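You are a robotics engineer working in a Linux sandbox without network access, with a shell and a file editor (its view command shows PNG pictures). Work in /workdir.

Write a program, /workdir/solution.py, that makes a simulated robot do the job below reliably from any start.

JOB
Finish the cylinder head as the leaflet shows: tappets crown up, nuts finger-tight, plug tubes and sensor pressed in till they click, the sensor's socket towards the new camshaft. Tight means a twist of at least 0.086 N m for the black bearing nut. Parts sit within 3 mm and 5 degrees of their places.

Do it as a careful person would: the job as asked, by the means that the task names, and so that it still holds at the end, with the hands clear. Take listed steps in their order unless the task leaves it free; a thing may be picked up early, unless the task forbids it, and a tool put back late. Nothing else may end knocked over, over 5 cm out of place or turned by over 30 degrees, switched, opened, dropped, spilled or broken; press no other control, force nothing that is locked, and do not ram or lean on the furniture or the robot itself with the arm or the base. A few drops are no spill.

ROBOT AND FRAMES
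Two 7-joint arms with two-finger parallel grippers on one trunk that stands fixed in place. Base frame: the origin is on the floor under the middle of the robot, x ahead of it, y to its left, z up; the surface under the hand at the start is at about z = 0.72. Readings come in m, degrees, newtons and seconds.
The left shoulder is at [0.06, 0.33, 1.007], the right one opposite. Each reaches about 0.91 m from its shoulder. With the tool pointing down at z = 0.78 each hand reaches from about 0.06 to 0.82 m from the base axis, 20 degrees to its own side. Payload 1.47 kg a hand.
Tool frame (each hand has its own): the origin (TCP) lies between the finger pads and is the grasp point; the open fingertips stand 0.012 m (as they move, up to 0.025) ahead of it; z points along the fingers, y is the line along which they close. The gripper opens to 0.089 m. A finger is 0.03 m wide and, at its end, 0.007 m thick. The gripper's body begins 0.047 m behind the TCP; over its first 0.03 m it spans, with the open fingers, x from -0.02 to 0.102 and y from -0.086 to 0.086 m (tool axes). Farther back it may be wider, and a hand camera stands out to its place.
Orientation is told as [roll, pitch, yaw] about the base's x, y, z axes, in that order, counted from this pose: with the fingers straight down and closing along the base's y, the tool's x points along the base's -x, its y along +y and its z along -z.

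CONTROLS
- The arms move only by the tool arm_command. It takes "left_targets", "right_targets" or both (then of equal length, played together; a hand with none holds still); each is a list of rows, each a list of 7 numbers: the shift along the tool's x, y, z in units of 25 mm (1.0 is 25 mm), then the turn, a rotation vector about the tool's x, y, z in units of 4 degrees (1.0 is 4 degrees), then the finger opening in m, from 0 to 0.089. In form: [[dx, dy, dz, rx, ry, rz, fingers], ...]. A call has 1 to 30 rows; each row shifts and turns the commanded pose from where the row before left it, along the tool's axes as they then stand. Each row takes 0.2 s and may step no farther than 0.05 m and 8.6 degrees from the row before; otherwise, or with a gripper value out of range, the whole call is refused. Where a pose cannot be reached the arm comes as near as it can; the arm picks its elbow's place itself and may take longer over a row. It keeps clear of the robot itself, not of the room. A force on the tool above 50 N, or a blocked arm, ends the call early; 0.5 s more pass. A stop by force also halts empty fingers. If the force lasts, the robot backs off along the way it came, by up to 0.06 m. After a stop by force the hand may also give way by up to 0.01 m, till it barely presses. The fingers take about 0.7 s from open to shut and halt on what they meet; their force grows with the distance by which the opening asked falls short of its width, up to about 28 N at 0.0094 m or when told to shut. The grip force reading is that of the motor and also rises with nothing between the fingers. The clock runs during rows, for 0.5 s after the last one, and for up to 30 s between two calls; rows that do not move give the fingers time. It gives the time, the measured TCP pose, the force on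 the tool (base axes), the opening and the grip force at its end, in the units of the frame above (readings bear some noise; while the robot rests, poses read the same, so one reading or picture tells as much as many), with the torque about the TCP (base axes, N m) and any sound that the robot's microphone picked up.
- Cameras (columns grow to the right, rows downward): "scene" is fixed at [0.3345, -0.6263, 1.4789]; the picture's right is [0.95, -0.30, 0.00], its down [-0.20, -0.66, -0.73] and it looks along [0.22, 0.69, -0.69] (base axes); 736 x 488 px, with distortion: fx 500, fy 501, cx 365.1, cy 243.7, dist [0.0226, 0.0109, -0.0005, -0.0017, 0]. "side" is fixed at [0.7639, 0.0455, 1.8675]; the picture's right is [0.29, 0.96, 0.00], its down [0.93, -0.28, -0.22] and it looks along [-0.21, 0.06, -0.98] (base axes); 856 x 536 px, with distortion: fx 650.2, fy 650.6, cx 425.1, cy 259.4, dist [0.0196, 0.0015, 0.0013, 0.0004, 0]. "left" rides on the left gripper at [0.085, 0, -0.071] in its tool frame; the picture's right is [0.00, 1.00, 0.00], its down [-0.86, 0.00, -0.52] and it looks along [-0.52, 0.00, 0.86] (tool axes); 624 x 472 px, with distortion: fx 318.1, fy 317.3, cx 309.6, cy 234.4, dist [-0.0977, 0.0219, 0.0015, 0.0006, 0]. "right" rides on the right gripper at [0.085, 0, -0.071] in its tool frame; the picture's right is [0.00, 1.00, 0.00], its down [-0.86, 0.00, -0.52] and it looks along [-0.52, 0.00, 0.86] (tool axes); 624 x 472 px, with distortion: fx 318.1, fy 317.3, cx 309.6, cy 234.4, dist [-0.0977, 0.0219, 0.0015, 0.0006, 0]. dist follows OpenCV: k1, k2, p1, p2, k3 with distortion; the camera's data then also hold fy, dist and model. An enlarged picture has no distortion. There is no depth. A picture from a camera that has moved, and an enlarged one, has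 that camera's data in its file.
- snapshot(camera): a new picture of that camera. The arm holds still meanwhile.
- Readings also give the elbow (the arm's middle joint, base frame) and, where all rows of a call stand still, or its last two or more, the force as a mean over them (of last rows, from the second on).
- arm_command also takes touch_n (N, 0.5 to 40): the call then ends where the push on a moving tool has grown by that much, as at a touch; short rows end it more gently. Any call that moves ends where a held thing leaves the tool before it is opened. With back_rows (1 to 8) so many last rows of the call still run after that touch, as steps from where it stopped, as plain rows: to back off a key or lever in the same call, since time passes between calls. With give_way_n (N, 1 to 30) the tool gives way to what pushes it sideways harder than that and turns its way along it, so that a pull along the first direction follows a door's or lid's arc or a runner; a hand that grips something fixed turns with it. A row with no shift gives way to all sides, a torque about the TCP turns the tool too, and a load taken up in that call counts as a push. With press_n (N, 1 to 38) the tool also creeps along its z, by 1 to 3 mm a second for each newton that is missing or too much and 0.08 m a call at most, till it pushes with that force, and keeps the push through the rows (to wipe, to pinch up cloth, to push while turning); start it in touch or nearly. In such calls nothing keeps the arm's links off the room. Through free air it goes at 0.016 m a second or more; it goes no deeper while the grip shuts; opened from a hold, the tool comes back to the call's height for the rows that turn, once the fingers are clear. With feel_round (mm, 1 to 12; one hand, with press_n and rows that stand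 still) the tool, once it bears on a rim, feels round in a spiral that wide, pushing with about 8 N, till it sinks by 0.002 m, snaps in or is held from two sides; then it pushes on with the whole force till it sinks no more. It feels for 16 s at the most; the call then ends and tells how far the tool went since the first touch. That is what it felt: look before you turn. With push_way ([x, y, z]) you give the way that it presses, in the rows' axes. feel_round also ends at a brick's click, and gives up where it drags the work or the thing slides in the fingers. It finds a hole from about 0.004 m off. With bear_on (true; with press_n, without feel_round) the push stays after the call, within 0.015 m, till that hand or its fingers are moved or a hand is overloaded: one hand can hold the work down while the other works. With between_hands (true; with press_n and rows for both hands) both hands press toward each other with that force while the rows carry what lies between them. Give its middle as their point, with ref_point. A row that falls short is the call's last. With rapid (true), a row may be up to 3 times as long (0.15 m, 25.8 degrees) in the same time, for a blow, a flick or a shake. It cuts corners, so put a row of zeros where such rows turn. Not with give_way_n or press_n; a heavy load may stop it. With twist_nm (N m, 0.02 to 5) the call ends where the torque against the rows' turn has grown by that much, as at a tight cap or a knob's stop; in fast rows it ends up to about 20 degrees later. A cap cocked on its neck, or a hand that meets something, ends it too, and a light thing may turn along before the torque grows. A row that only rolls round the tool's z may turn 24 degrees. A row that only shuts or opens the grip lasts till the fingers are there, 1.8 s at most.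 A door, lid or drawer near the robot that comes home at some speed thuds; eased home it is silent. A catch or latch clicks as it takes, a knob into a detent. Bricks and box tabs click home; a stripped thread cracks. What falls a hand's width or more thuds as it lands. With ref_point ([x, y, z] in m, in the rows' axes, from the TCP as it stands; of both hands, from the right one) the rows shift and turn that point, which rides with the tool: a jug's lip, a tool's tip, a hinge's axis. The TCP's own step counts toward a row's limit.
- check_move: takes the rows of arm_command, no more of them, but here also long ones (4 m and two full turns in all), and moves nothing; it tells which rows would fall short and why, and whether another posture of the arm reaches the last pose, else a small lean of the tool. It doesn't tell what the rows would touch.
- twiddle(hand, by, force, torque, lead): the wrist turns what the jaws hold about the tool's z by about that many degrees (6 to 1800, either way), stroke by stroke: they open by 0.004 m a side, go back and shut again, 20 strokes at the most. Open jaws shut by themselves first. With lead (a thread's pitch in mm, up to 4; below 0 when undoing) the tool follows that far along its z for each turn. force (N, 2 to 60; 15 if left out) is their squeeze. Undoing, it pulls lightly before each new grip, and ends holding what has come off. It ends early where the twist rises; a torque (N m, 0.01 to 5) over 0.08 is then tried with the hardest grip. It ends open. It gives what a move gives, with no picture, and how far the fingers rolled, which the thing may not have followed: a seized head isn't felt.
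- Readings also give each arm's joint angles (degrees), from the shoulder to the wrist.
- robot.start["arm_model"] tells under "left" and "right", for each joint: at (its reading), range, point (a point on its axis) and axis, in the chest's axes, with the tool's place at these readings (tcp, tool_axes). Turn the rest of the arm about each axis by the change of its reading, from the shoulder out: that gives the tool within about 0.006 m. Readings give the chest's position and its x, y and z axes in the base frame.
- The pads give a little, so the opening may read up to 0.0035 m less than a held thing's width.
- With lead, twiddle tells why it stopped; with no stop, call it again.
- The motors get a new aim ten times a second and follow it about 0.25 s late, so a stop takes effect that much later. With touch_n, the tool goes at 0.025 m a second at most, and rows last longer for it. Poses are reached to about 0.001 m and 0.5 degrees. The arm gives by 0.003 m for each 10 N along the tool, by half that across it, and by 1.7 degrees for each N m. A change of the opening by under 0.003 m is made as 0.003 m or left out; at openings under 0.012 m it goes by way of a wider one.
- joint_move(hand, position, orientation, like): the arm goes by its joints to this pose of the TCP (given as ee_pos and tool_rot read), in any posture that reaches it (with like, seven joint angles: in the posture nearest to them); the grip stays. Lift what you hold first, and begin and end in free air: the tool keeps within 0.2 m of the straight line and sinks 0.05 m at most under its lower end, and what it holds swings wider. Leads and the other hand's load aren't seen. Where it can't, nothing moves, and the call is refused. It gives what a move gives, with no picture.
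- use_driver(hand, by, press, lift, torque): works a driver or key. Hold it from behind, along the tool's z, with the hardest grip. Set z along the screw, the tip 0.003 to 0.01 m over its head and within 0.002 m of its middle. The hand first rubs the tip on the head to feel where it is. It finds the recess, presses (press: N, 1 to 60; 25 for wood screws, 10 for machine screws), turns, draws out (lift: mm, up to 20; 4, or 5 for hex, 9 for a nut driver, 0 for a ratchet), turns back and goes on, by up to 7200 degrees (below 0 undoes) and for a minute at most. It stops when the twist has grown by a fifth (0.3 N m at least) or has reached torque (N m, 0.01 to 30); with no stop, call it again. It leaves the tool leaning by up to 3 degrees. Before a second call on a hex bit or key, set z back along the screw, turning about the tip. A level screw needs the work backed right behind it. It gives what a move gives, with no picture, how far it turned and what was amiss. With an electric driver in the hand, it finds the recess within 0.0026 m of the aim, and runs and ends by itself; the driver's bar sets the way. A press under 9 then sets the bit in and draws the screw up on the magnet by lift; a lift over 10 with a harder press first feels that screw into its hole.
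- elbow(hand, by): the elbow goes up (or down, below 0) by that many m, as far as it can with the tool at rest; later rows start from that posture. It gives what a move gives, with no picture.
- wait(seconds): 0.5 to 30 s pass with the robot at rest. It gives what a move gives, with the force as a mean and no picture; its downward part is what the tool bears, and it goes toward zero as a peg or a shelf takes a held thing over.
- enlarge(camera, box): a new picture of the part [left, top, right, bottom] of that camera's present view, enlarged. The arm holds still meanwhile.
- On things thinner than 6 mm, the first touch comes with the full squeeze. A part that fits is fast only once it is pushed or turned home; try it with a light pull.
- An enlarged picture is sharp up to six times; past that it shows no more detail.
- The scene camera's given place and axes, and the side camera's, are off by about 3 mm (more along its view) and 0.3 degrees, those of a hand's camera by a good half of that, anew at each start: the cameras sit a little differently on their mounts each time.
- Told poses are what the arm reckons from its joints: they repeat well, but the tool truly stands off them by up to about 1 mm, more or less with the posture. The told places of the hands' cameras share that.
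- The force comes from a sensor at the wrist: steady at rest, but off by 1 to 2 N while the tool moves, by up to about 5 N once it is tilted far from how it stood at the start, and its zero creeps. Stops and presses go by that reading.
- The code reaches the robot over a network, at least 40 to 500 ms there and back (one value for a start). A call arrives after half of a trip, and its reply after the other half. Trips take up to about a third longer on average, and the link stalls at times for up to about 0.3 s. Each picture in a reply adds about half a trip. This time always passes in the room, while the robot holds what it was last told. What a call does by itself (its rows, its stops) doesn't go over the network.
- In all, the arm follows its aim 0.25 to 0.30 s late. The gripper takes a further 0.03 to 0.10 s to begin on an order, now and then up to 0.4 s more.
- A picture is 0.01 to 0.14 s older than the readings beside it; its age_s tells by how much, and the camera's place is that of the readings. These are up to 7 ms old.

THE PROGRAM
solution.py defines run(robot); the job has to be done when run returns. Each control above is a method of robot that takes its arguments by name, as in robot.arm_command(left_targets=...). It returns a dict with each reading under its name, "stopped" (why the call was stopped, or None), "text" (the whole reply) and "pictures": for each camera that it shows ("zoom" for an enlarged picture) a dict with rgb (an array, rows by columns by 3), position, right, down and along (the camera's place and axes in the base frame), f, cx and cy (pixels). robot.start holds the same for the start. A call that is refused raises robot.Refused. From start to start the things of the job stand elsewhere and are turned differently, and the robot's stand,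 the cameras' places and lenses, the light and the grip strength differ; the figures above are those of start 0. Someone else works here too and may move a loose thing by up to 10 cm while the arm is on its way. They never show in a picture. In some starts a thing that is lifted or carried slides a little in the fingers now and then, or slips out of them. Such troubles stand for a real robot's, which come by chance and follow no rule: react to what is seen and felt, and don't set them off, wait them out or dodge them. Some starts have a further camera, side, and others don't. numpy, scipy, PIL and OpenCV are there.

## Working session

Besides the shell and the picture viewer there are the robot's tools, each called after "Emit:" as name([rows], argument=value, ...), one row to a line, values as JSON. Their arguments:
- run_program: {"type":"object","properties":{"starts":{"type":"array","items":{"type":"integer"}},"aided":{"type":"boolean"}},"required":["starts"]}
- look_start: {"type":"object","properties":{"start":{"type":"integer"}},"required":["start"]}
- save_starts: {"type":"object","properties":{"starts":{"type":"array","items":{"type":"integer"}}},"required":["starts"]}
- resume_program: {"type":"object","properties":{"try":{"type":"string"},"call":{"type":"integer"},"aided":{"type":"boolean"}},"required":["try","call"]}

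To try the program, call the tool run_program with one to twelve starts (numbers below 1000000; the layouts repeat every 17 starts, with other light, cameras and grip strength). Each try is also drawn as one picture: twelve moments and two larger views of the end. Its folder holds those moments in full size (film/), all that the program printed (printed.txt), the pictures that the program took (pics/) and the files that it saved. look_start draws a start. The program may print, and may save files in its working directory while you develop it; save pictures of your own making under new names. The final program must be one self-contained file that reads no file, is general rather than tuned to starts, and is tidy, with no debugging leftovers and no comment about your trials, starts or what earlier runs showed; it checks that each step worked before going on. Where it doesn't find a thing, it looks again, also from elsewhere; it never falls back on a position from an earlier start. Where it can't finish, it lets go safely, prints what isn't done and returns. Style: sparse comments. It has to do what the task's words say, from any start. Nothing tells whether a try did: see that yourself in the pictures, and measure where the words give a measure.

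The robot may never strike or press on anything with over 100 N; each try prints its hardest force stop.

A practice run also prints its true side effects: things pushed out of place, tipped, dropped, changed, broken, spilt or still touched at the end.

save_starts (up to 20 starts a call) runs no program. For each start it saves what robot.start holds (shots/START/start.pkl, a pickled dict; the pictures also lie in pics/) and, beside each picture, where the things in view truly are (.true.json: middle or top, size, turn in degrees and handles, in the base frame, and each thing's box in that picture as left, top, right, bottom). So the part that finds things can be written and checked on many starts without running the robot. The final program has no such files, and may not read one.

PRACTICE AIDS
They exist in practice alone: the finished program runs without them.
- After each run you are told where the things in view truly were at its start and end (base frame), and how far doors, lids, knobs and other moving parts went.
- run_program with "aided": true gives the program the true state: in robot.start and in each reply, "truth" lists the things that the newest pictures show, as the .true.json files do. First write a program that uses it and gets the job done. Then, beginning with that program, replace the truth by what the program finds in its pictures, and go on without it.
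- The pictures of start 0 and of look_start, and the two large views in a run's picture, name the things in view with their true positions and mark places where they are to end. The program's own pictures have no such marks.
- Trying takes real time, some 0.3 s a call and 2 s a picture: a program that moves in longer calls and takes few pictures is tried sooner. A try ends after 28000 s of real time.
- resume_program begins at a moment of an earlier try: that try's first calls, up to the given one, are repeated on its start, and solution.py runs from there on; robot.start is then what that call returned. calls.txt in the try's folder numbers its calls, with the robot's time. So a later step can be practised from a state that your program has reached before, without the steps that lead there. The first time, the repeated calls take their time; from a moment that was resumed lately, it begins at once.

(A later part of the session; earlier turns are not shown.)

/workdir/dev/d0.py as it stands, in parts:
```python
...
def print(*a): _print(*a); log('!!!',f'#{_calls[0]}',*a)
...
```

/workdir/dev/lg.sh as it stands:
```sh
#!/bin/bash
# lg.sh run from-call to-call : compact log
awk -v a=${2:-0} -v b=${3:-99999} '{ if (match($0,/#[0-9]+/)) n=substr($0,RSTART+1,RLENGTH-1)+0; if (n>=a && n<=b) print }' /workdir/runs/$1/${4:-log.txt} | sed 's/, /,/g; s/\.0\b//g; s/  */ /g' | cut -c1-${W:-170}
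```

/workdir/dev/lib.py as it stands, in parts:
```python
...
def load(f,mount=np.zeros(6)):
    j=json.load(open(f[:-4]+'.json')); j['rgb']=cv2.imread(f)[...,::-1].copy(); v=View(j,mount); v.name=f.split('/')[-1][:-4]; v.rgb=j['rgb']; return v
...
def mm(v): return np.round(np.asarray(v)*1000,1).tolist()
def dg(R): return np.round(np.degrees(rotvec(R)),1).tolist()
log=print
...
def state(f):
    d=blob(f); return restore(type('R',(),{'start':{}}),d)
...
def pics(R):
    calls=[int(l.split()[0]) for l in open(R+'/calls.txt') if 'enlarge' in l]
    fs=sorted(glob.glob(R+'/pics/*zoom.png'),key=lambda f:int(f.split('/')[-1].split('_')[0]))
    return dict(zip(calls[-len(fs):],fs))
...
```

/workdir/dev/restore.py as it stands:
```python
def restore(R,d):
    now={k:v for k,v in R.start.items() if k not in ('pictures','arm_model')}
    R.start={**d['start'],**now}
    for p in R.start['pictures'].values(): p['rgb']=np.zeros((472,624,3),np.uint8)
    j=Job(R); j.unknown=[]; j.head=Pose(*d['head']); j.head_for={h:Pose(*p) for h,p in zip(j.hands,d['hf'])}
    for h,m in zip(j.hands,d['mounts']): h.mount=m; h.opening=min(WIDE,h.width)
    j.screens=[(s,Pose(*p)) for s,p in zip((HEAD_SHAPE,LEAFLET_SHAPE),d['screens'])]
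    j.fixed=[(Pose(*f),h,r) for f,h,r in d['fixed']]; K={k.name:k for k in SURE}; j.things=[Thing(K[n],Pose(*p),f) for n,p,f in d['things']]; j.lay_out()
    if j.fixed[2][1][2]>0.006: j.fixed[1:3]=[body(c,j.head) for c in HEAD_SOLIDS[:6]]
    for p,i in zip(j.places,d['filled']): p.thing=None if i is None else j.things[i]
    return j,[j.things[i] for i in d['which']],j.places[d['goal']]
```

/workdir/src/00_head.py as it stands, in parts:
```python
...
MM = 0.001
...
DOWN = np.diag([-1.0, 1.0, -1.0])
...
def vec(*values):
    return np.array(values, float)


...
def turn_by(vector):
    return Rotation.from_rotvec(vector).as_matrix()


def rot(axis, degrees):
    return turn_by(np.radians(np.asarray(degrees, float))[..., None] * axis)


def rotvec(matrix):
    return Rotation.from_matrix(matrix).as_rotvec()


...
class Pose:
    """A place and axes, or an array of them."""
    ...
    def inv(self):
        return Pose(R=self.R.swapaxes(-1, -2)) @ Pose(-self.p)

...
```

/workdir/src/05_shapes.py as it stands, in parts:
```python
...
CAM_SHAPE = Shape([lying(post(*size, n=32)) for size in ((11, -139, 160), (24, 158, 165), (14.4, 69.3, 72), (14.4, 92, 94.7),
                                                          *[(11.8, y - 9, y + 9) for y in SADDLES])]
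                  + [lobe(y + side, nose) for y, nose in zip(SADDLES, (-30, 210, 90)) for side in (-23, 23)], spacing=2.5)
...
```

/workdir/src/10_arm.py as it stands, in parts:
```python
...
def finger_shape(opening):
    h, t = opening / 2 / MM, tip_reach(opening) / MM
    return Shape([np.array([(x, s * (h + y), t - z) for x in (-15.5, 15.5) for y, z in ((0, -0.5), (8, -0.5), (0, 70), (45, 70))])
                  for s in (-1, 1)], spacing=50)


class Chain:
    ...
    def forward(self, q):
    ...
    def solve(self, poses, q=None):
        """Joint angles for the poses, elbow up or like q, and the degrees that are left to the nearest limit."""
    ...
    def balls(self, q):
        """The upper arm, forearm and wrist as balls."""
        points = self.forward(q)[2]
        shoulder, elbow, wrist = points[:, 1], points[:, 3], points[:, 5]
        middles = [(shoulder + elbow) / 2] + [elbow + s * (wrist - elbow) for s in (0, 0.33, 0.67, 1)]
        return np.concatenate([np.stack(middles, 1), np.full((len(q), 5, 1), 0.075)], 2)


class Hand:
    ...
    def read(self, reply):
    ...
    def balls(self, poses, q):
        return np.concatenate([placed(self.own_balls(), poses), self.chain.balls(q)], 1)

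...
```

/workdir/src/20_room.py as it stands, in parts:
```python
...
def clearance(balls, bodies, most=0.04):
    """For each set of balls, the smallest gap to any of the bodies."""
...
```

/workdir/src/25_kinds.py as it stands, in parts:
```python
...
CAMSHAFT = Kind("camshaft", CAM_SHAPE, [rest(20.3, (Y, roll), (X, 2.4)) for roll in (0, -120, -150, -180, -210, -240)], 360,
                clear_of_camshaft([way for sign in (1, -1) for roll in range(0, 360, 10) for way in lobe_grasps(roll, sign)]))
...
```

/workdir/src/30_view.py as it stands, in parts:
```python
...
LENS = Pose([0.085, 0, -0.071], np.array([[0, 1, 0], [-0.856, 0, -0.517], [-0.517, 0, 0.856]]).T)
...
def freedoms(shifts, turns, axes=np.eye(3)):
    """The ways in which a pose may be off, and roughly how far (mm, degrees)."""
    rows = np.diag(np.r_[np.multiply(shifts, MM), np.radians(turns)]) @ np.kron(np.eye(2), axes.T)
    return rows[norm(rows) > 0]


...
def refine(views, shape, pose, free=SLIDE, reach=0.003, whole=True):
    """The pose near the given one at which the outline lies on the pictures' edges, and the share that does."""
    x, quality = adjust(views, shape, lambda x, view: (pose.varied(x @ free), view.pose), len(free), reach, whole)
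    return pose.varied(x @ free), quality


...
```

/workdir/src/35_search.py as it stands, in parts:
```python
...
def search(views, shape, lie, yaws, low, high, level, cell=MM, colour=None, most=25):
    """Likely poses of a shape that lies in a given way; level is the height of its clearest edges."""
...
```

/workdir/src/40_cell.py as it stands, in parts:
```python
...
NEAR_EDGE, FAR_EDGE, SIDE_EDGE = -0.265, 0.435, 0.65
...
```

View /tmp/m.png

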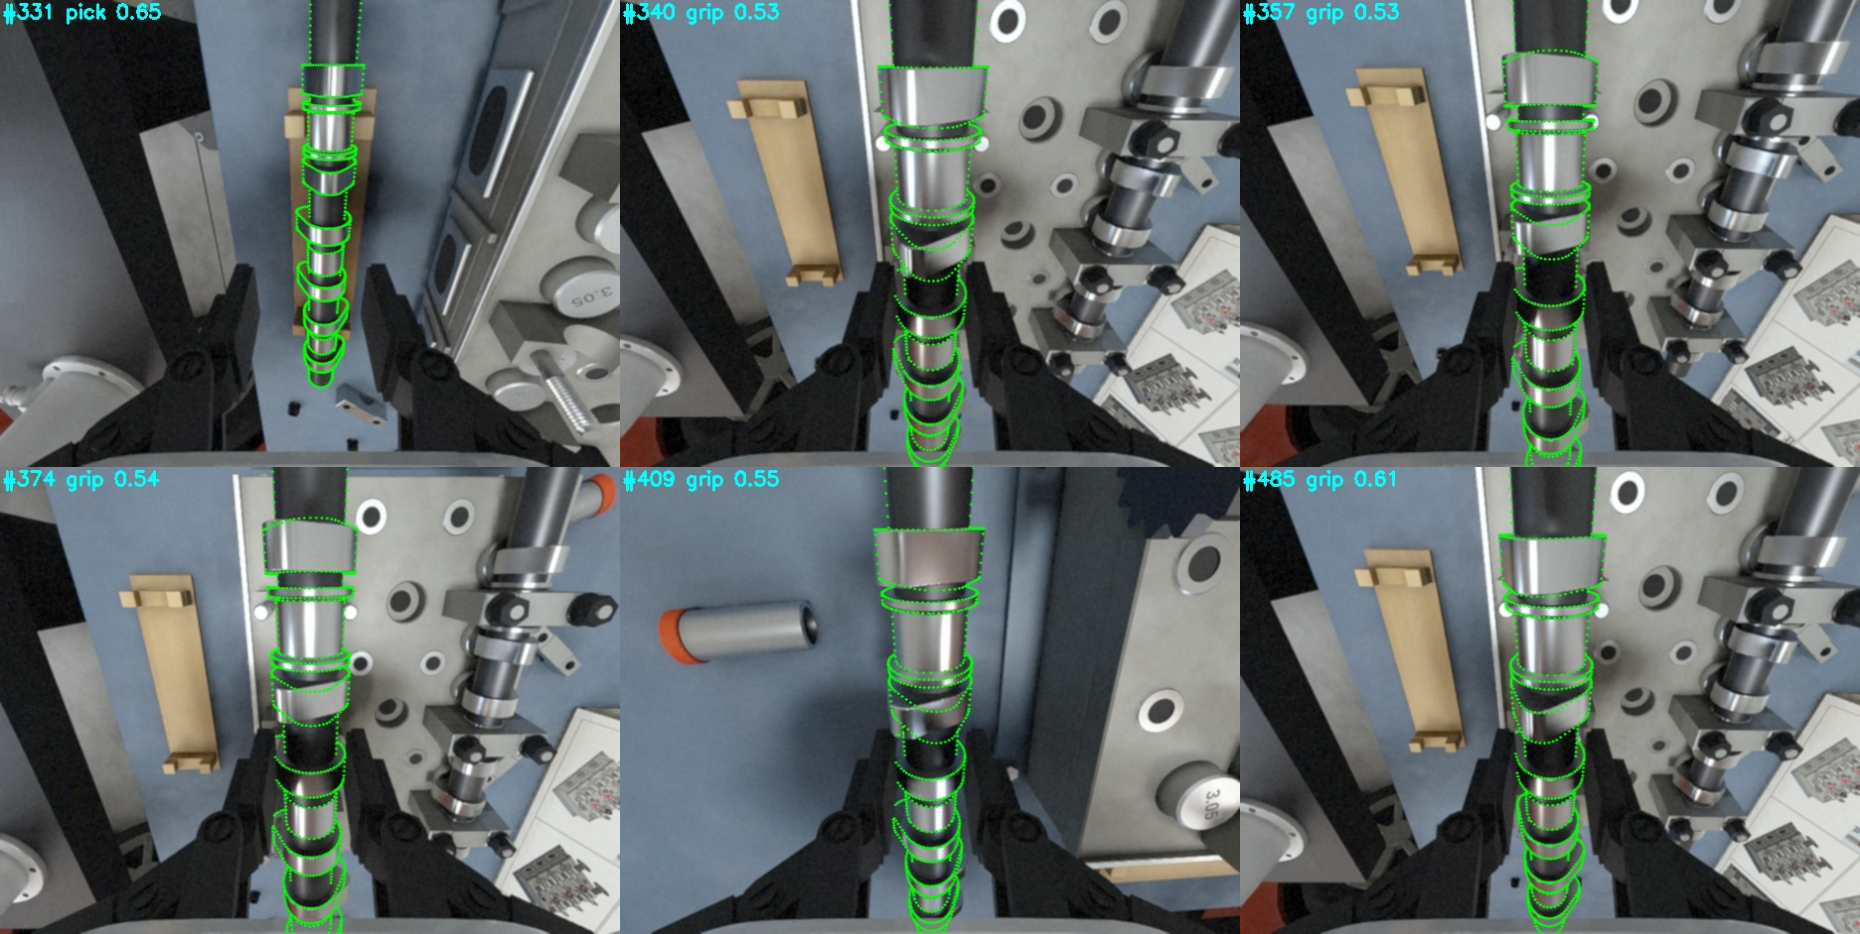

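```bash
cd /workdir; for r in runs/03[0-2]_*; do echo -n "$(basename $r): "; awk '/^#[0-9]+ CAMSHAFT/{on=1; printf "[%s %s %s%s%s] ", $1,$4,$12,$13,$14} /^#[0-9]+ BEARING/{on=0} on&&/ grip /{printf "%s roll%s %s; ", $3,$10,$NF} on&&/ lower /{printf "gap%s ", $5} on&&/ sits /{printf "sitroll%s ", $8}' $r/log.txt; echo; done | cut -c1-420; sed -n '/^def cam/,/^CAMSHAFT/p' src/25_kinds.py | head -5; cat src/25_kinds.py | cut -c1-190
```

```text
030_start43: [#351 right [-2.5,27.0,12.6]] q=0.64 roll[-0.1, w34.5; gap0.8] sitroll-0.0, 
030_start52: [#392 left [-2.5,27.0,15.6]] q=0.56 roll[6.0, w30.5; gap1.8] sitroll-2.3, 
030_start53: [#267 left [19.2,0.0,32.0]] q=0.53 roll[-0.0, w64.0; gap0.7] [#291 left [8.2,-132.7,22.6]] [#320 left [4.1,27.0,13.8]] [#340 left [5.1,27.0,16.6]] [#361 left [5.1,19.0,16.6]] 
030_start55: [#369 right [-2.5,27.0,12.6]] q=0.59 roll[-0.6, w34.3; gap0.7] sitroll0.1, 
031_start58: [#325 right [-2.5,27.0,12.6]] q=0.60 roll[-0.2, w34.5; gap0.9] sitroll0.6, 
031_start59: [#380 right [-2.5,27.0,12.6]] q=0.57 roll[-1.5, w34.4; gap1.1] sitroll1.0, 
031_start69: [#389 left [-2.5,27.0,12.6]] q=0.62 roll[-1.5, w34.4; gap1.1] sitroll-1.6, 
031_start70: [#273 left [19.2,0.0,32.0]] q=0.54 roll[0.0, w64.5; gap0.9] [#298 left [5.8,-131.9,22.0]] [#325 left [0.7,27.0,14.3]] q=0.66 roll[14.1, w30.0; q=0.60 roll[-0.8, w30.0; gap-0.1] [#362 left [0.7,27.0,14.3]] q=0.66 roll[16.3, w30.0; q=0.60 roll[-1.4, w30.0; [#392 left [8.0,27.0,13.8]] q=0.55 roll[2.1, w29.5; gap-0.8] [#418 left [-2.5,27.0,14.1]] q=0.55 roll[0.9, w34.5; gap1.4] sitroll-1.4, 
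032_start51: [#311 left [-2.5,27.0,12.6]] q=0.61 roll[-0.3, w34.4; gap1.2] sitroll-1.0, 
032_start54: [#351 right [-2.5,27.0,12.6]] q=0.64 roll[-1.1, w34.5; gap0.9] sitroll0.4, 
032_start56: [#326 right [-2.5,27.0,15.6]] q=0.53 roll[-1.2, w30.0; gap3.6] q=0.53 roll[1.7, w30.0; gap5.1] q=0.54 roll[0.9, w30.0; gap4.4] q=0.54 roll[1.9, w30.0; gap4.7] q=0.55 roll[3.2, w30.0; gap1.4] [#432 right [-2.5,27.0,18.6]] [#442 left [-2.5,27.0,21.6]] [#464 right [-2.5,27.0,18.6]] q=0.61 roll[-11.9, w30.0; gap0.5] sitroll-2.4, 
032_start61: [#495 right [-2.5,27.0,12.6]] [#517 right [-2.5,27.0,17.1]] q=0.65 roll[-5.6, w30.7; gap1.1] sitroll-3.0, 


PITCH, THREAD, FIRST_TURN, TIGHT = 1.25, 0.0075, 120, 0.125
LEANS = sorted({*range(0, 360, 15), *[a + b for a in range(0, 360, 90) for b in (-7, 7)]})


def is_red(c):
    return (c[..., 0] > 1.7 * c[..., 1] + 6) & (c[..., 0] > 1.7 * c[..., 2] + 6)


def is_blue(c):
    return (c[..., 2] > 1.9 * c[..., 0] + 6) & (c[..., 2] > 1.3 * c[..., 1])


def is_wood(c):
    return (c[..., 0] > 1.6 * c[..., 2] + 6) & (c[..., 1] > 1.15 * c[..., 2]) & ~is_red(c)


def rest(height, *turns):
    """How a part lies on the bench: the height of its origin in mm and the turns that lay it down."""
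    R = np.eye(3)
    for axis, degrees in turns:
        R = rot(axis, degrees) @ R
    return Pose([0, 0, BENCH + height * MM], R)


def grasps(middle, closing, approach, width, face, leans=LEANS, shifts=(0, -4, 4, -8, 8), enough=14, least=4, share=0.0, spare=()):
    """Ways to take two faces (half sizes, mm) between the pads, but not the spots to spare."""
    axes = np.array([np.cross(closing, approach), closing, approach]).T
    spots = np.array([(x, 0, z) for x in np.arange(-face[0], face[0] + 0.1) for z in np.arange(-face[1], face[1] + 0.1)])
    rows = []
    for lean in leans:
        turn = rot(Y, lean)
        (x, _, z), (spare_x, _, spare_z) = (spots @ turn).T, (np.reshape(spare, (-1, 3)) @ turn).T
        for shift, depth in itertools.product(shifts, np.arange(z.min() + 4, min(z.min() + 36, z.max() + 9), 1.5)):
            covered = (np.abs(x - shift) < 14.5) & (z < depth) & (z > depth - 28)
            span = norm(np.ptp(spots[covered], axis=0)) if covered.any() else 0
            if span >= least and covered.mean() >= share and not np.any((np.abs(spare_x - shift) < 15.5) & (spare_z < depth)):
                off_middle = norm(spots[covered].mean(0)) + norm(vec(x[covered].mean() - shift, z[covered].mean() - depth + 9))
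                tip = vec(shift, 0, depth - tip_reach(width * MM) / MM)
                rows.append((vec(*middle) * MM + axes @ turn @ tip * MM, axes @ turn, width * MM,
                             6 * (1 - min(span / enough, 1)) + 0.06 * off_middle + 0.05 * abs(shift)))
    return rows


class Grasps:
    """Tool poses in a part's frame, with their widths and costs."""

    def __init__(self, rows):
        p, R, self.widths, self.costs = map(np.array, zip(*rows))
        self.poses, self.rows = Pose(p, R), rows


def clear_of_camshaft(rows):
    return [row for row in rows if CAM_SHAPE.gap(placed(hand_balls(row[2] + 0.006, row[2]), Pose(*row[:2])[None]))[0] > 0.001]


def lobe_grasps(roll, sign):
    """By the lobe at the camshaft's centre of mass."""
    closing, approach, nose = rot(Y, roll) @ X, rot(Y, roll) @ -Z, rot(Y, -210) @ (14 * X)
    out = max(14.7, 7.5 + abs(nose @ closing))
    down = nose @ approach * (out > 14.7)
    middle = 23 * Y + np.sign(nose @ closing) * (out - 14.7) / 2 * closing + down / 2 * approach
    rows = grasps(middle, sign * closing, approach, round(14.7 + out), (6, abs(down) / 2 + 3), (0, -15, 15), (-4, 4), 30, 11)
    return [(p, R, width, cost + 0.3 * abs(down)) for p, R, width, cost in rows[::2 if abs(down) > 8 else 1]]


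def drag_grasps(pose):
    """By the shaft or the sprocket, for drawing a camshaft that lies at this pose along the bench."""
    rows, across = [], unit(np.cross(Y, pose.R[2]))
    for sign, roll in itertools.product((1, -1), (0, -7, 7, -14, 14, -20, 20)):
        closing, approach = rot(Y, roll) @ across, rot(Y, roll) @ np.cross(Y, across)
        for y, width in ((-128, 22), (-82, 24), (0, 24), (134, 22)):
            rows += grasps(y * Y, sign * closing, approach, width, (8, 0), range(-50, 51, 10), (0, -8, 8), 16, 5)
    for sign, roll in itertools.product((1, -1), range(-60, 61, 10)):
        approach = rot(Y, roll) @ np.cross(Y, across)
        rows += grasps(161.5 * Y - 19 * approach, sign * Y, approach, 7, (6, 6), (0,), (0,), 16, 12)
    return Grasps(clear_of_camshaft([row for row in rows if (pose @ (row[0] + row[1][:, 2] * tip_reach(row[2])))[2] > BENCH]))


def pinches(kind, pose):
    """Plain grips from above across a part that lies at this pose, however askew or hemmed in."""
    rows, solid = [], np.vstack(kind.shape.solids)
    for yaw, bearing, lean in itertools.product(range(0, 360, 10), range(-50, 51, 25), (0, 5, 8, 11, 15, 21, 30)):
        axes = pose.R.T @ rot(rot(Z, bearing) @ -Y, lean) @ tool_axes(yaw)
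        corners = solid @ axes
        one, other = [corners[across > across.max() - 0.0045].mean(0) for across in (corners[:, 1], -corners[:, 1])]
        width = 0.002 * np.ceil(np.ptp(corners[:, 1]) / 0.002)
        skew, middle = norm((one - other)[::2]) / width, (one + other) / 2
        middle[1], top = corners[:, 1].min() + np.ptp(corners[:, 1]) / 2, corners[:, 2].min() - middle[2]
        rows += [(axes @ (middle + [shift, 0, depth - tip_reach(width)]), axes, width,
                  20 * skew + 100 * abs(shift) - 400 * depth + 0.3 * np.degrees(abs(pose.R[2] @ axes[:, 1])))
                 for shift in (0, -0.005, 0.005, -0.01, 0.01) for depth in (min(0, top + 0.009), 0.003, 0.007)
                 if skew < 0.5 and width < 0.08 and (lean or not bearing)]
    return Grasps(rows)


class Kind:
    """period: after how many degrees about its z the part looks the same (0: always)."""

    def __init__(self, name, shape, rests, period, ways=(), colour=None, drop=0.0):
        self.name, self.shape, self.period, self.colour, self.drop = name, shape, period, colour, drop
        self.rests = self.lies = rests
        corners = np.vstack(shape.solids)
        self.middle, half = (corners.max(0) + corners.min(0)) / 2, np.ptp(corners, axis=0) / 2
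        self.radius = norm(corners - self.middle).max()
        thick, long = np.sort(half)[1], np.eye(3)[half.argmax()] * half.max()
        self.balls = np.array([[*(self.middle + s * long * (1 - 0.7 * thick / half.max())), 1.1 * thick]
                               for s in np.linspace(-1, 1, 1 + int(2 * half.max() / thick))])
        self.alike = self.seatings = Pose(R=rot(Z, np.arange(0, 360, period or 15)))
        self.doubts = Pose(R=rot(Z, (0, -20, 20) if period == 60 else (0,)))
        self.grasps = Grasps(ways) if ways else None

    def looks_right(self, views, pose):
        if self.colour is None:
            return True
        test, points = self.colour[0], pose @ (self.colour[1] * MM)
        return any(np.mean(test(view.colours(points)) & view.shows(points)) > 0.3 for view in views)


TAPPET = Kind("tappet", TAPPET_SHAPE, [rest(0), rest(14, (Y, 90)), rest(24, (X, 180))], 0,
              grasps((0, 0, 12), Y, -Z, 28, (0, 11), enough=10), drop=0.005)
SENSOR = Kind("sensor", SENSOR_SHAPE, [rest(11, (X, 90)), rest(11, (X, -90)), rest(15.3, (X, 180)), rest(12, (Y, 90))], 360,
              [way for s in (1, -1) for way in grasps((0, 0, 7.6), s * Y, -Z, 22, (10, 6), enough=20)
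               + grasps((-7.2, 0, 7.6), s * X, -Z, 38.4, (6, 4))
               + grasps((0, 0, 0.8), s * Z, Y, 29, (4, 4), range(0, 360, 15), (0, -8, 8), 28, share=0.95)],
              (is_blue, brick((-24, -17), (-3, 3), (5, 10))))
CAMSHAFT = Kind("camshaft", CAM_SHAPE, [rest(20.3, (Y, roll), (X, 2.4)) for roll in (0, -120, -150, -180, -210, -240)], 360,
                clear_of_camshaft([way for sign in (1, -1) for roll in range(0, 360, 10) for way in lobe_grasps(roll, sign)]))
CAMSHAFT.seatings = Pose(R=rot(Y, (0, 120, 240)))
CAMSHAFT.lies, SENSOR.lies = [rest(30), *CAMSHAFT.rests], [*SENSOR.rests, rest(20)]
CAP = Kind("bearing cap", CAP_SHAPE, [rest(0), rest(8, (X, 90)), rest(20.1, (X, 180))], 180,
           grasps((0, 0, 10), X, -Z, 60, (7, 9), enough=18) + grasps((0, 0, 10), Y, -Z, 16, (20, 9), enough=30), drop=0.008)
FLANGE = [(x, 0, 5.2) for x in (-5, 0, 5)]
NUT = Kind("nut", NUT_SHAPE, [rest(0), rest(8.2, (Z, 30), (Y, 101)), rest(11.1, (X, 180))], 60,
           grasps((0, 0, 7), Y, -Z, 13, (3, 4), enough=9, spare=FLANGE)
           + grasps((0, 0, 0.7), X, -Z, 16.8, (2, 2), range(0, 360, 15), (0, -6, 6, -10, 10), 20, share=0.95), drop=0.015)
TUBE = Kind("plug tube", TUBE_SHAPE, [rest(12.4, (Y, 88.6)), rest(0), rest(64, (X, 180))], 0,
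            grasps((0, 0, 34), Y, -Z, 25, (0, 30), enough=20) + grasps((0, 0, 32), Z, -X, 64, (8, 8), (0,)),
            (is_red, ring(12, 61, n=12)))
BLOCK = Kind("block", BLOCK_SHAPE, [rest(0)], 90, colour=(is_wood, ring(14, 20, n=12)))
```

```bash
cd /workdir/dev; cat > a.py <<'E'
from lib import *
import re
for run,st,calls,z in (('032_start56','state07_0326',(340,357,374,409),15.6),('032_start56','state07_0464',(485,),18.6),('030_start52','state07_0392',None,15.6),('032_start54','state07_0351',None,12.6),('032_start61','state07_0517',None,17.1)):
    R='../runs/'+run; j=state(f'{R}/{st}.pkl'); P=pics(R); n0=int(st[-4:])
    if calls is None: calls=[[int(m) for m in re.findall(r'#(\d+) grip',open(R+'/log.txt').read()) if int(m)>n0][0]]
    side=re.search(rf'#{n0} CAMSHAFT 7 (\w+)',open(R+'/log.txt').read())[1]; h=getattr(j,side)
    for n in calls:
        v=load(P[n],h.mount); tool=v.told@LENS.inv; v.screens=[(finger_shape(0.030),tool)]
        grip=Pose(vec(-2.5,27,z)*MM,turn_by(np.radians([127.3,127.3,0])))
        out=[]
        for roll in range(-40,41,10):
            best=(0,None)
            for pitch in (0,-5,5):
                guess=tool@Pose(R=rot(Y,pitch))@grip.inv@Pose(R=rot(Y,roll))
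                p,q=refine([v],CAM_SHAPE,guess,freedoms((2,2,2),(4,4,0),tool.R))
                if q>best[0]: best=(q,p)
            g=(tool@grip.inv).inv@best[1]; r=np.degrees(rotvec(g.R))
            out.append(f'{roll}:{best[0]:.2f}@{r[1]:.0f}/{r[0]:.0f}')
        print(run,n,*out, mm(g.p))
E
python3 a.py; cat ../src/30_view.py | sed -n 60,135p
```

```text
        self.view, self.points = view, points[shown]
        self.share = shown.sum() / max(1, len(shape.outline(pose, view.pose.p)[0]))
        self.uv = view.project(pose @ self.points)
        self.scale = view.focal[0] / norm(pose.p - view.pose.p)
        along = unit(view.project(pose @ (self.points + 1e-4 * tangents[shown])) - self.uv)
        self.normals = along[:, ::-1] * [1, -1]
        steps = np.arange(-np.ceil(reach * self.scale) - 4, np.ceil(reach * self.scale) + 5)
        self.offsets, self.strengths = np.zeros((2, len(self.uv), len(steps) - 4))
        if len(self.uv):
            line = self.uv[:, None] + steps[:, None] * self.normals[:, None]
            wide = np.clip(0.0004 * self.scale, 1, 3)
            tones = np.array([sample(view.image, line + k * wide * along[:, None]) for k in (-1, -0.5, 0, 0.5, 1)])
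            mean = tones.mean(0)
            across = norm(mean[:, 2:] - mean[:, :-2])
            aslant = norm(tones[4] - tones[0])[:, 1:-1] / wide
            contrast = (np.maximum(across - aslant - 1.5, 0) / (norm(mean[:, 1:-1]) + 25))[:, 1:-1]
            before, peak, after = across[:, :-2], across[:, 1:-1], across[:, 2:]
            self.offsets = steps[2:-2] + 0.5 * (after - before) / np.maximum(2 * peak - before - after, 1e-3)
            self.strengths = ((peak > before) & (peak >= after)) * contrast ** 2 / (contrast ** 2 + 0.05 ** 2)

    def shift(self, pose, camera):
        return ((self.view.project(pose @ self.points, camera) - self.uv) * self.normals).sum(1)

    def pull(self, shift, blur):
        """Each point's way to the edges within the blur (in pixels), and how much it counts."""
        ways = self.offsets - shift[:, None]
        weights = self.strengths * np.exp(-0.5 * (ways / blur) ** 2)
        total = weights.sum(1)
        return (weights * ways).sum(1) / (total + 1e-9), total / (total + 0.3), weights.max(1)


def adjust(views, shape, model, count, reach, whole=True):
    """Fits the numbers x of model(x, view) -> (the shape's pose, the camera's pose). Gives x and the fit's quality."""
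    x = np.zeros(count)
    for wide in (reach, reach / 3, reach / 6):
        found = []
        for view in views:
            pose, view.pose = model(x, view)
            found.append(Edges(view, shape, pose, 2 * wide))
        found, base = [edges for edges in found if len(edges.uv) > 5], x
        if not found:
            return x, 0.0
        slopes = [np.array([e.shift(*model(x + 1e-3 * step, e.view)) / 1e-3 for step in np.eye(count)]).T for e in found]
        for blur in np.geomspace(wide, wide / 3, 8):
            normal, right = np.eye(count), -x
            for edges, J in zip(found, slopes):
                ways, weights, _ = edges.pull(J @ (x - base), max(blur * edges.scale, 0.8))
                normal, right = normal + J.T * weights @ J / 4, right + J.T @ (weights * ways) / 4
            x = x + np.linalg.solve(normal, right)
    matched = [e.pull(J @ (x - base), max(0.00025 * e.scale, 1.0))[2] for e, J in zip(found, slopes)]
    shown = 2 * sum(e.share for e in found) if whole else sum(map(len, matched)) / 40
    return x, float(np.concatenate(matched).mean() * min(1, shown))


def refine(views, shape, pose, free=SLIDE, reach=0.003, whole=True):
    """The pose near the given one at which the outline lies on the pictures' edges, and the share that does."""
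    x, quality = adjust(views, shape, lambda x, view: (pose.varied(x @ free), view.pose), len(free), reach, whole)
    return pose.varied(x @ free), quality


def enlarged(hand, points, screens=()):
    """An enlarged picture from the hand's camera that takes in the points."""
    lens = hand.lens
    uv = lens.project(points, hand.pose @ LENS)
    low, high = np.clip([uv.min(0), uv.max(0)], 0, lens.size)
    half = np.clip(((high - low) / lens.size).max(), 1 / 6, 1) * lens.size / 2
    middle = np.clip((low + high) / 2, half, lens.size - half)
    reply = hand.robot.enlarge(camera=hand.side, box=np.r_[middle - half, middle + half].astype(int).tolist())
    view = View(reply["pictures"]["zoom"], hand.mount)
    hand.drift = hand.pose.p - (view.told @ LENS.inv).p
    view.screens = [(finger_shape(hand.width), hand.pose.moved(-hand.drift)), *screens]
    return view


def around(point, radius):
    return point + radius * np.vstack([np.eye(3), -np.eye(3)])Traceback (most recent call last):
  File "/workdir/dev/a.py", line 6, in <module>
    side=re.search(rf'#{n0} CAMSHAFT 7 (\w+)',open(R+'/log.txt').read())[1]; h=getattr(j,side)
                                                                               ~~~~~~~^^^^^^^^
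AttributeError: 'tuple' object has no attribute 'right'
```

```bash
cd /workdir/dev; cat restore.py | cut -c1-200; sed -i "s/j=state(f'{R}\/{st}.pkl')/j=state(f'{R}\/{st}.pkl')[0]/" a.py; python3 a.py
```

```text
def restore(R,d):
    now={k:v for k,v in R.start.items() if k not in ('pictures','arm_model')}
    R.start={**d['start'],**now}
    for p in R.start['pictures'].values(): p['rgb']=np.zeros((472,624,3),np.uint8)
    j=Job(R); j.unknown=[]; j.head=Pose(*d['head']); j.head_for={h:Pose(*p) for h,p in zip(j.hands,d['hf'])}
    for h,m in zip(j.hands,d['mounts']): h.mount=m; h.opening=min(WIDE,h.width)
    j.screens=[(s,Pose(*p)) for s,p in zip((HEAD_SHAPE,LEAFLET_SHAPE),d['screens'])]
    j.fixed=[(Pose(*f),h,r) for f,h,r in d['fixed']]; K={k.name:k for k in SURE}; j.things=[Thing(K[n],Pose(*p),f) for n,p,f in d['things']]; j.lay_out()
    if j.fixed[2][1][2]>0.006: j.fixed[1:3]=[body(c,j.head) for c in HEAD_SOLIDS[:6]]
    for p,i in zip(j.places,d['filled']): p.thing=None if i is None else j.things[i]
    return j,[j.things[i] for i in d['which']],j.places[d['goal']]
032_start56 340 -40:0.56@-36/0 -30:0.61@-18/0 -20:0.61@-16/0 -10:0.62@-15/0 0:0.54@2/0 10:0.54@9/0 20:0.53@18/0 30:0.53@22/0 40:0.51@39/0 [-2.1, 0.5, -3.4]
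032_start56 357 -40:0.25@-34/0 -30:0.31@-28/-5 -20:0.30@-22/-5 -10:0.25@-9/0 0:0.25@4/-0 10:0.27@8/-5 20:0.26@17/-5 30:0.25@30/-0 40:0.24@40/-0 [-1.9, 2.2, -1.3]
032_start56 374 -40:0.26@-44/-2 -30:0.31@-28/-6 -20:0.27@-24/-6 -10:0.26@-10/-5 0:0.26@-0/-5 10:0.27@11/-2 20:0.29@15/-8 30:0.29@25/-8 40:0.27@34/-7 [-1.7, -1.7, -2.8]
032_start56 409 -40:0.38@-30/-2 -30:0.37@-27/-4 -20:0.38@-13/-2 -10:0.37@-10/-2 0:0.37@0/-2 10:0.35@13/-3 20:0.35@23/-3 30:0.32@35/-4 40:0.32@43/-2 [-2.8, 1.1, -1.2]
032_start56 485 -40:0.55@-33/1 -30:0.61@-21/1 -20:0.62@-17/1 -10:0.60@-12/1 0:0.56@-8/1 10:0.54@9/1 20:0.53@22/1 30:0.53@32/1 40:0.50@44/1 [-2.4, 0.2, -4.3]
030_start52 414 -40:0.21@-43/4 -30:0.21@-31/4 -20:0.22@-12/4 -10:0.23@-8/6 0:0.25@9/6 10:0.25@20/5 20:0.21@19/2 30:0.22@35/6 40:0.22@46/6 [-1.7, 0.2, -5.3]
032_start54 363 -40:0.56@-36/1 -30:0.56@-25/1 -20:0.60@-3/0 -10:0.62@-4/1 0:0.62@-1/0 10:0.62@1/0 20:0.62@4/1 30:0.56@15/1 40:0.54@29/1 [0.0, 0.6, 0.7]
032_start61 537 -40:0.60@-24/0 -30:0.61@-24/0 -20:0.65@-10/0 -10:0.67@-9/0 0:0.66@-8/0 10:0.59@7/0 20:0.57@21/0 30:0.59@22/0 40:0.57@36/0 [-2.1, 0.1, -3.1]
```

```bash
cd /workdir/dev; W=150 ./lg.sh 032_start56 424 440 trace.txt; echo; W=150 ./lg.sh 032_start56 938 947 trace.txt; grep -E '^ *(429|43[0-9]) ' ../runs/032_start56/calls.txt | cut -c1-260 | head -8; ls ../runs/032_start56/pics | head -5; for c in scene side; do python3 -c "
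import json;print(json.load(open('../runs/032_start56/pics/000_$c.json'))['position'])"; done
```

```text
#424 joint r p[271,-560.1,1129.7] r[0.2,-0.1,179.9] F[0.4,0.9,-0.2] M[-0.15,0.05,0.01] w41.6 e-0 
#425 joint l p[404.4,157,1041] r[-0.2,17,139.9] F[0,-0.1,-0.1] M[0,0.01,0.01] w69.6 e0 
#427 joint l p[406.7,152.9,996.3] r[-0.1,16.9,139.9] F[-0.1,-0.1,0.1] M[0.01,0.01,0] w69.6 e1 
#429 joint l p[580.5,147.9,968.2] r[23.1,-16.1,144] F[-0.3,0.4,-1.8] M[-0.1,0.1,0.05] w69.6 e1 
#431 joint l p[332.3,131.7,971.2] r[-12,-21.2,17.9] F[-0.3,0.4,0.7] M[-0.03,0.02,0] w69.6 e-0 
#433 joint l p[334.1,138.1,973.1] r[-12.6,-20.1,21] F[-0.3,0.1,0.7] M[0,0.01,0.01] w69.6 e3 the arm was blocked
#434 joint l p[483.4,165.5,1041.2] r[0,16.8,60.1] F[-0.3,0.2,-0.9] M[-0.06,-0.01,0.02] w69.6 e-1 
#436 joint l p[483.6,165.5,996.7] r[0,16.8,60.1] F[-0.3,0,-0.7] M[-0.05,-0.01,0.02] w69.6 e-0 
#438 joint l p[334,133.9,972.3] r[-12.4,-21.2,18.7] F[-0.4,0.2,0.9] M[-0.01,0.01,0] w69.6 e-0 the arm was blocked (forearm on something outside)
#439 joint l p[333.6,133.2,973.1] r[-12.2,-21.3,18.1] F[-0.2,0.1,0.8] M[0,0.03,0] w69.6 e-0 

#938 arm_c l 4 p[513.5,220.3,791.9] r[-0.3,-28.5,-85.4] F[0.4,-0.4,-1.6] M[-0.01,0.07,-0.04] w24.8 e2 
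#939 arm_c l 10 p[513.6,212,790.8] r[18.5,-28.6,-131.4] F[0.4,-0.1,-2.3] M[-0.13,0.1,-0.04] w24.8 e6 
#940 arm_c l 10 p[513.3,206.5,790.4] r[36.1,-16.7,-173] F[0.5,0.3,-2.4] M[-0.2,0.13,-0.05] w24.8 e11 
#941 arm_c l 10 p[510.3,204.4,789.2] r[45.3,5.9,153.8] F[0.4,0.8,-3.3] M[-0.35,0.2,-0.03] w24.8 e16 
#942 elbow l {'by': 0.1} p[510.4,204.6,789.3] r[45.3,5.9,153.9] F[0.5,0.6,-3] M[-0.3,0.2,-0.04] w24.8 e16 
#943 arm_c l 10 p[507,205.9,803] r[42.2,33.8,123.2] F[0.3,0.5,-3.6] M[-0.38,0.23,-0.01] w24.8 e22 
#944 elbow l {'by': 0.1} p[506.9,206.3,803.3] r[42.2,33.7,123.2] F[0.3,0.7,-3.5] M[-0.37,0.22,0] w24.8 e22 
#945 arm_c l 10 p[502.3,205.5,795.2] r[11.3,57.1,73.8] F[0.1,1.1,-3.3] M[-0.4,0.25,0.05] w24.8 e25 the arm was blocked (forearm on something outside)
#946 arm_c l 10 p[502.7,199.5,803.3] r[41.2,34,121.2] F[0.2,0.9,-3.2] M[-0.37,0.21,0.01] w24.8 e19 
#947 elbow l {'by': 0.1} p[502.8,199.4,803.3] r[41.3,34.1,121.2] F[0.3,0.8,-3.3] M[-0.36,0.22,0] w24.8 e19 
429 1013.7 s joint_move
430 1014.0 s enlarge
431 1017.3 s joint_move
432 1017.7 s enlarge
433 1049.9 s joint_move
434 1052.9 s joint_move
435 1053.4 s enlarge
436 1079.5 s joint_move
000_left.json
000_left.png
000_right.json
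000_right.png
000_scene.json
[0.174, -0.817, 1.4185]
[0.1448, -0.2929, 2.1609]
```

View /workdir/runs/032_start56/film.png

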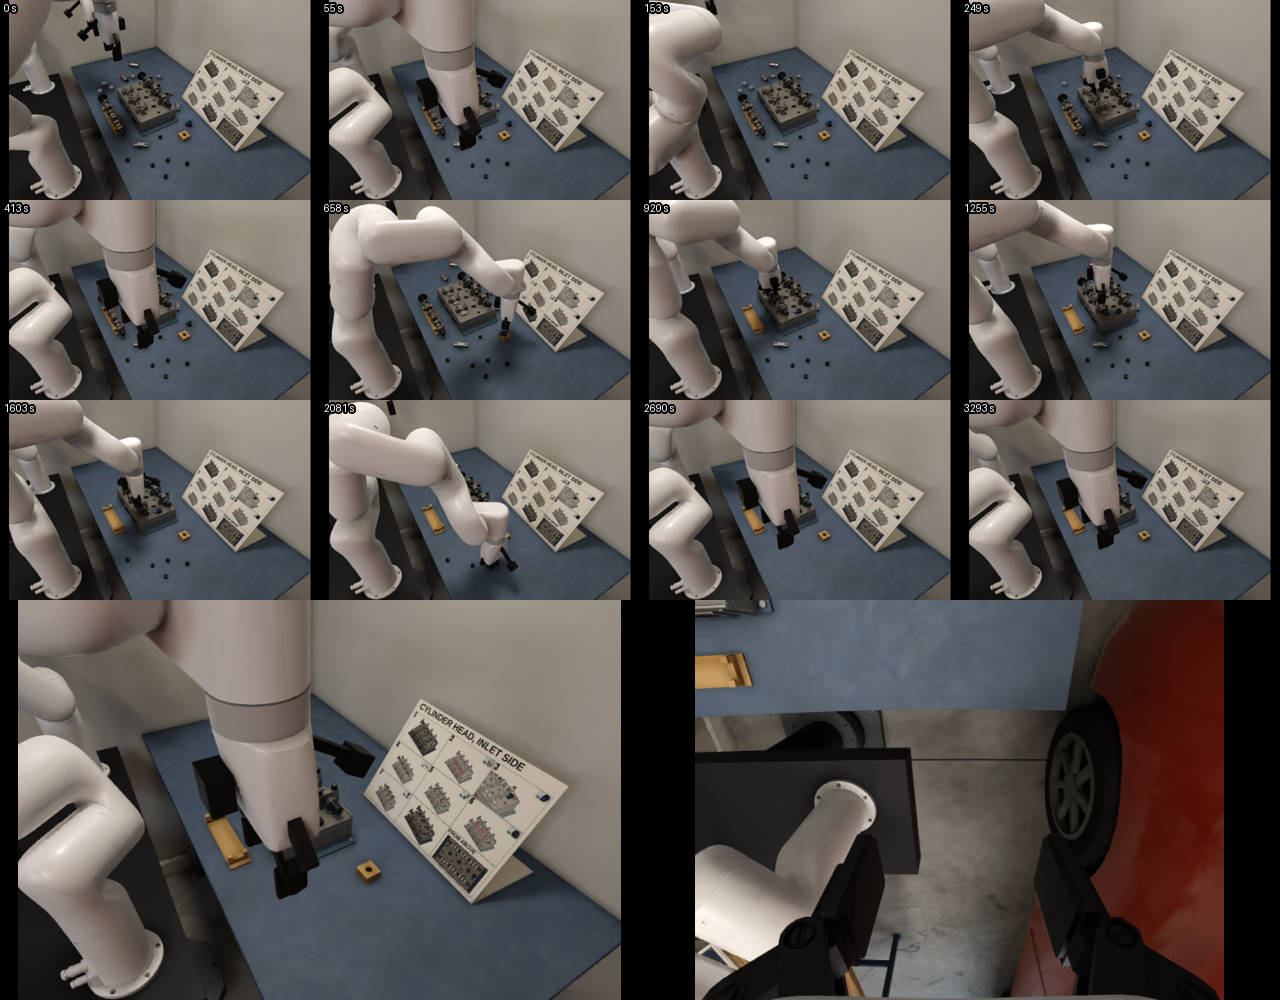

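```bash
cd /workdir/dev; cat > a.py <<'E'
from lib import *
j=state('../runs/032_start56/state07_0432.pkl')[0]; c=j.left.chain
print('head',mm(j.head.p),dg(j.head.R),'wall',j.head.p[1]+SIDE_EDGE)
print(np.round(c.points-c.shoulder,3).tolist(), np.round(np.degrees(c.at),1))
def P(p,r): return Pose(vec(*p)*MM,Rotation.from_euler('xyz',r,degrees=True).as_matrix()@DOWN)
for p,r,es in (((332.3,131.7,971.2),(-12,-21.2,17.9),(0,)),((334,133.9,972.3),(-12.4,-21.2,18.7),(0,)),((334.1,138.1,973.1),(-12.6,-20.1,21),(3,)),((502.3,205.5,795.2),(11.3,57.1,73.8),(25,12,0,-12)),((507,205.9,803),(42.2,33.8,123.2),(22,12,0))):
    pose=P(p,r)[None]
    for e in es:
        q=c.solve(pose)[0]; q[:,2]=np.radians(e); q,s=c.solve(pose,q); pts,ax=c.forward(q)[2:]
        pts,ax=pts[0],ax[0]; knee=pts[4]+ax[4]*((pts[3]-pts[4])@ax[4])
        print(e,np.degrees(q[0]).round(),s.round(),'elbow',mm(pts[3]),'knee',mm(knee),'j5',mm(pts[4]),'wrist',mm(pts[5]),'gap',mm(clearance(c.balls(q),j.fixed,0.2)))
E
python3 a.py; grep -l "outside" ../runs/*/log.txt
```

```text
head [516.1, -102.3, 720.0] [0.0, 0.0, -0.0] wall 0.5477310782564341
[[0.0, 0.0, 0.0], [0.0, 0.0, 0.0], [-0.052, 0.093, 0.273], [-0.013, 0.063, 0.291], [0.255, -0.159, 0.334], [0.255, -0.159, 0.334], [0.312, -0.209, 0.238]] [  60.8  -21.4  -21.6  115.6   -7.8   84.5 -138.7]
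0 [  42.  -44.    0.  160.  -17.   43. -112.] [9.] elbow [-62.8, 439.7, 1255.0] knee [-37.1, 416.7, 1324.4] j5 [191.8, 212.5, 1172.2] wrist [191.8, 212.5, 1172.2] gap [33.2]
0 [  41.  -44.    0.  160.  -17.   43. -112.] [9.] elbow [-64.8, 439.2, 1254.2] knee [-39.0, 416.7, 1323.8] j5 [192.2, 214.4, 1172.5] wrist [192.2, 214.4, 1172.5] gap [33.6]
3 [  37.  -44.    3.  160.  -13.   44. -114.] [8.] elbow [-74.3, 429.3, 1253.4] knee [-50.0, 405.9, 1323.2] j5 [191.3, 213.6, 1174.5] wrist [191.3, 213.6, 1174.5] gap [43.6]
25 [ -27.   41.   25.  105.   31.   75. -133.] [36.] elbow [275.2, 412.9, 1195.4] knee [335.1, 433.6, 1239.9] j5 [548.1, 383.7, 976.4] wrist [548.1, 383.7, 976.4] gap [59.9]
12 [ -16.   39.   12.  104.   38.   79. -138.] [31.] elbow [279.7, 379.6, 1201.8] knee [340.0, 392.3, 1248.7] j5 [551.5, 379.3, 979.6] wrist [551.5, 379.3, 979.6] gap [93.2]
0 [  -5.   39.    0.  103.   44.   83. -142.] [27.] elbow [283.0, 350.7, 1203.2] knee [343.7, 356.4, 1251.1] j5 [554.5, 376.0, 981.9] wrist [554.5, 376.0, 981.9] gap [96.7]
-12 [   5.   39.  -12.  103.   50.   88. -145.] [24.] elbow [286.0, 322.3, 1200.8] knee [346.8, 320.7, 1248.8] j5 [557.3, 373.1, 983.7] wrist [557.3, 373.1, 983.7] gap [99.6]
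22 [-24.  35.  22. 110.  35.  69. -94.] [63.] elbow [257.5, 394.4, 1220.4] knee [317.9, 409.9, 1266.3] j5 [530.1, 370.7, 1000.4] wrist [530.1, 370.7, 1000.4] gap [78.4]
12 [-15.  33.  12. 109.  40.  72. -98.] [66.] elbow [259.9, 371.1, 1223.9] knee [320.4, 381.5, 1271.1] j5 [532.5, 367.7, 1002.6] wrist [532.5, 367.7, 1002.6] gap [101.7]
0 [  -4.   33.    0.  109.   45.   76. -101.] [66.] elbow [262.4, 344.8, 1224.9] knee [323.0, 349.2, 1273.0] j5 [535.1, 364.7, 1004.6] wrist [535.1, 364.7, 1004.6] gap [108.0]
../runs/031_start59/log.txt
../runs/032_start56/log.txt
```

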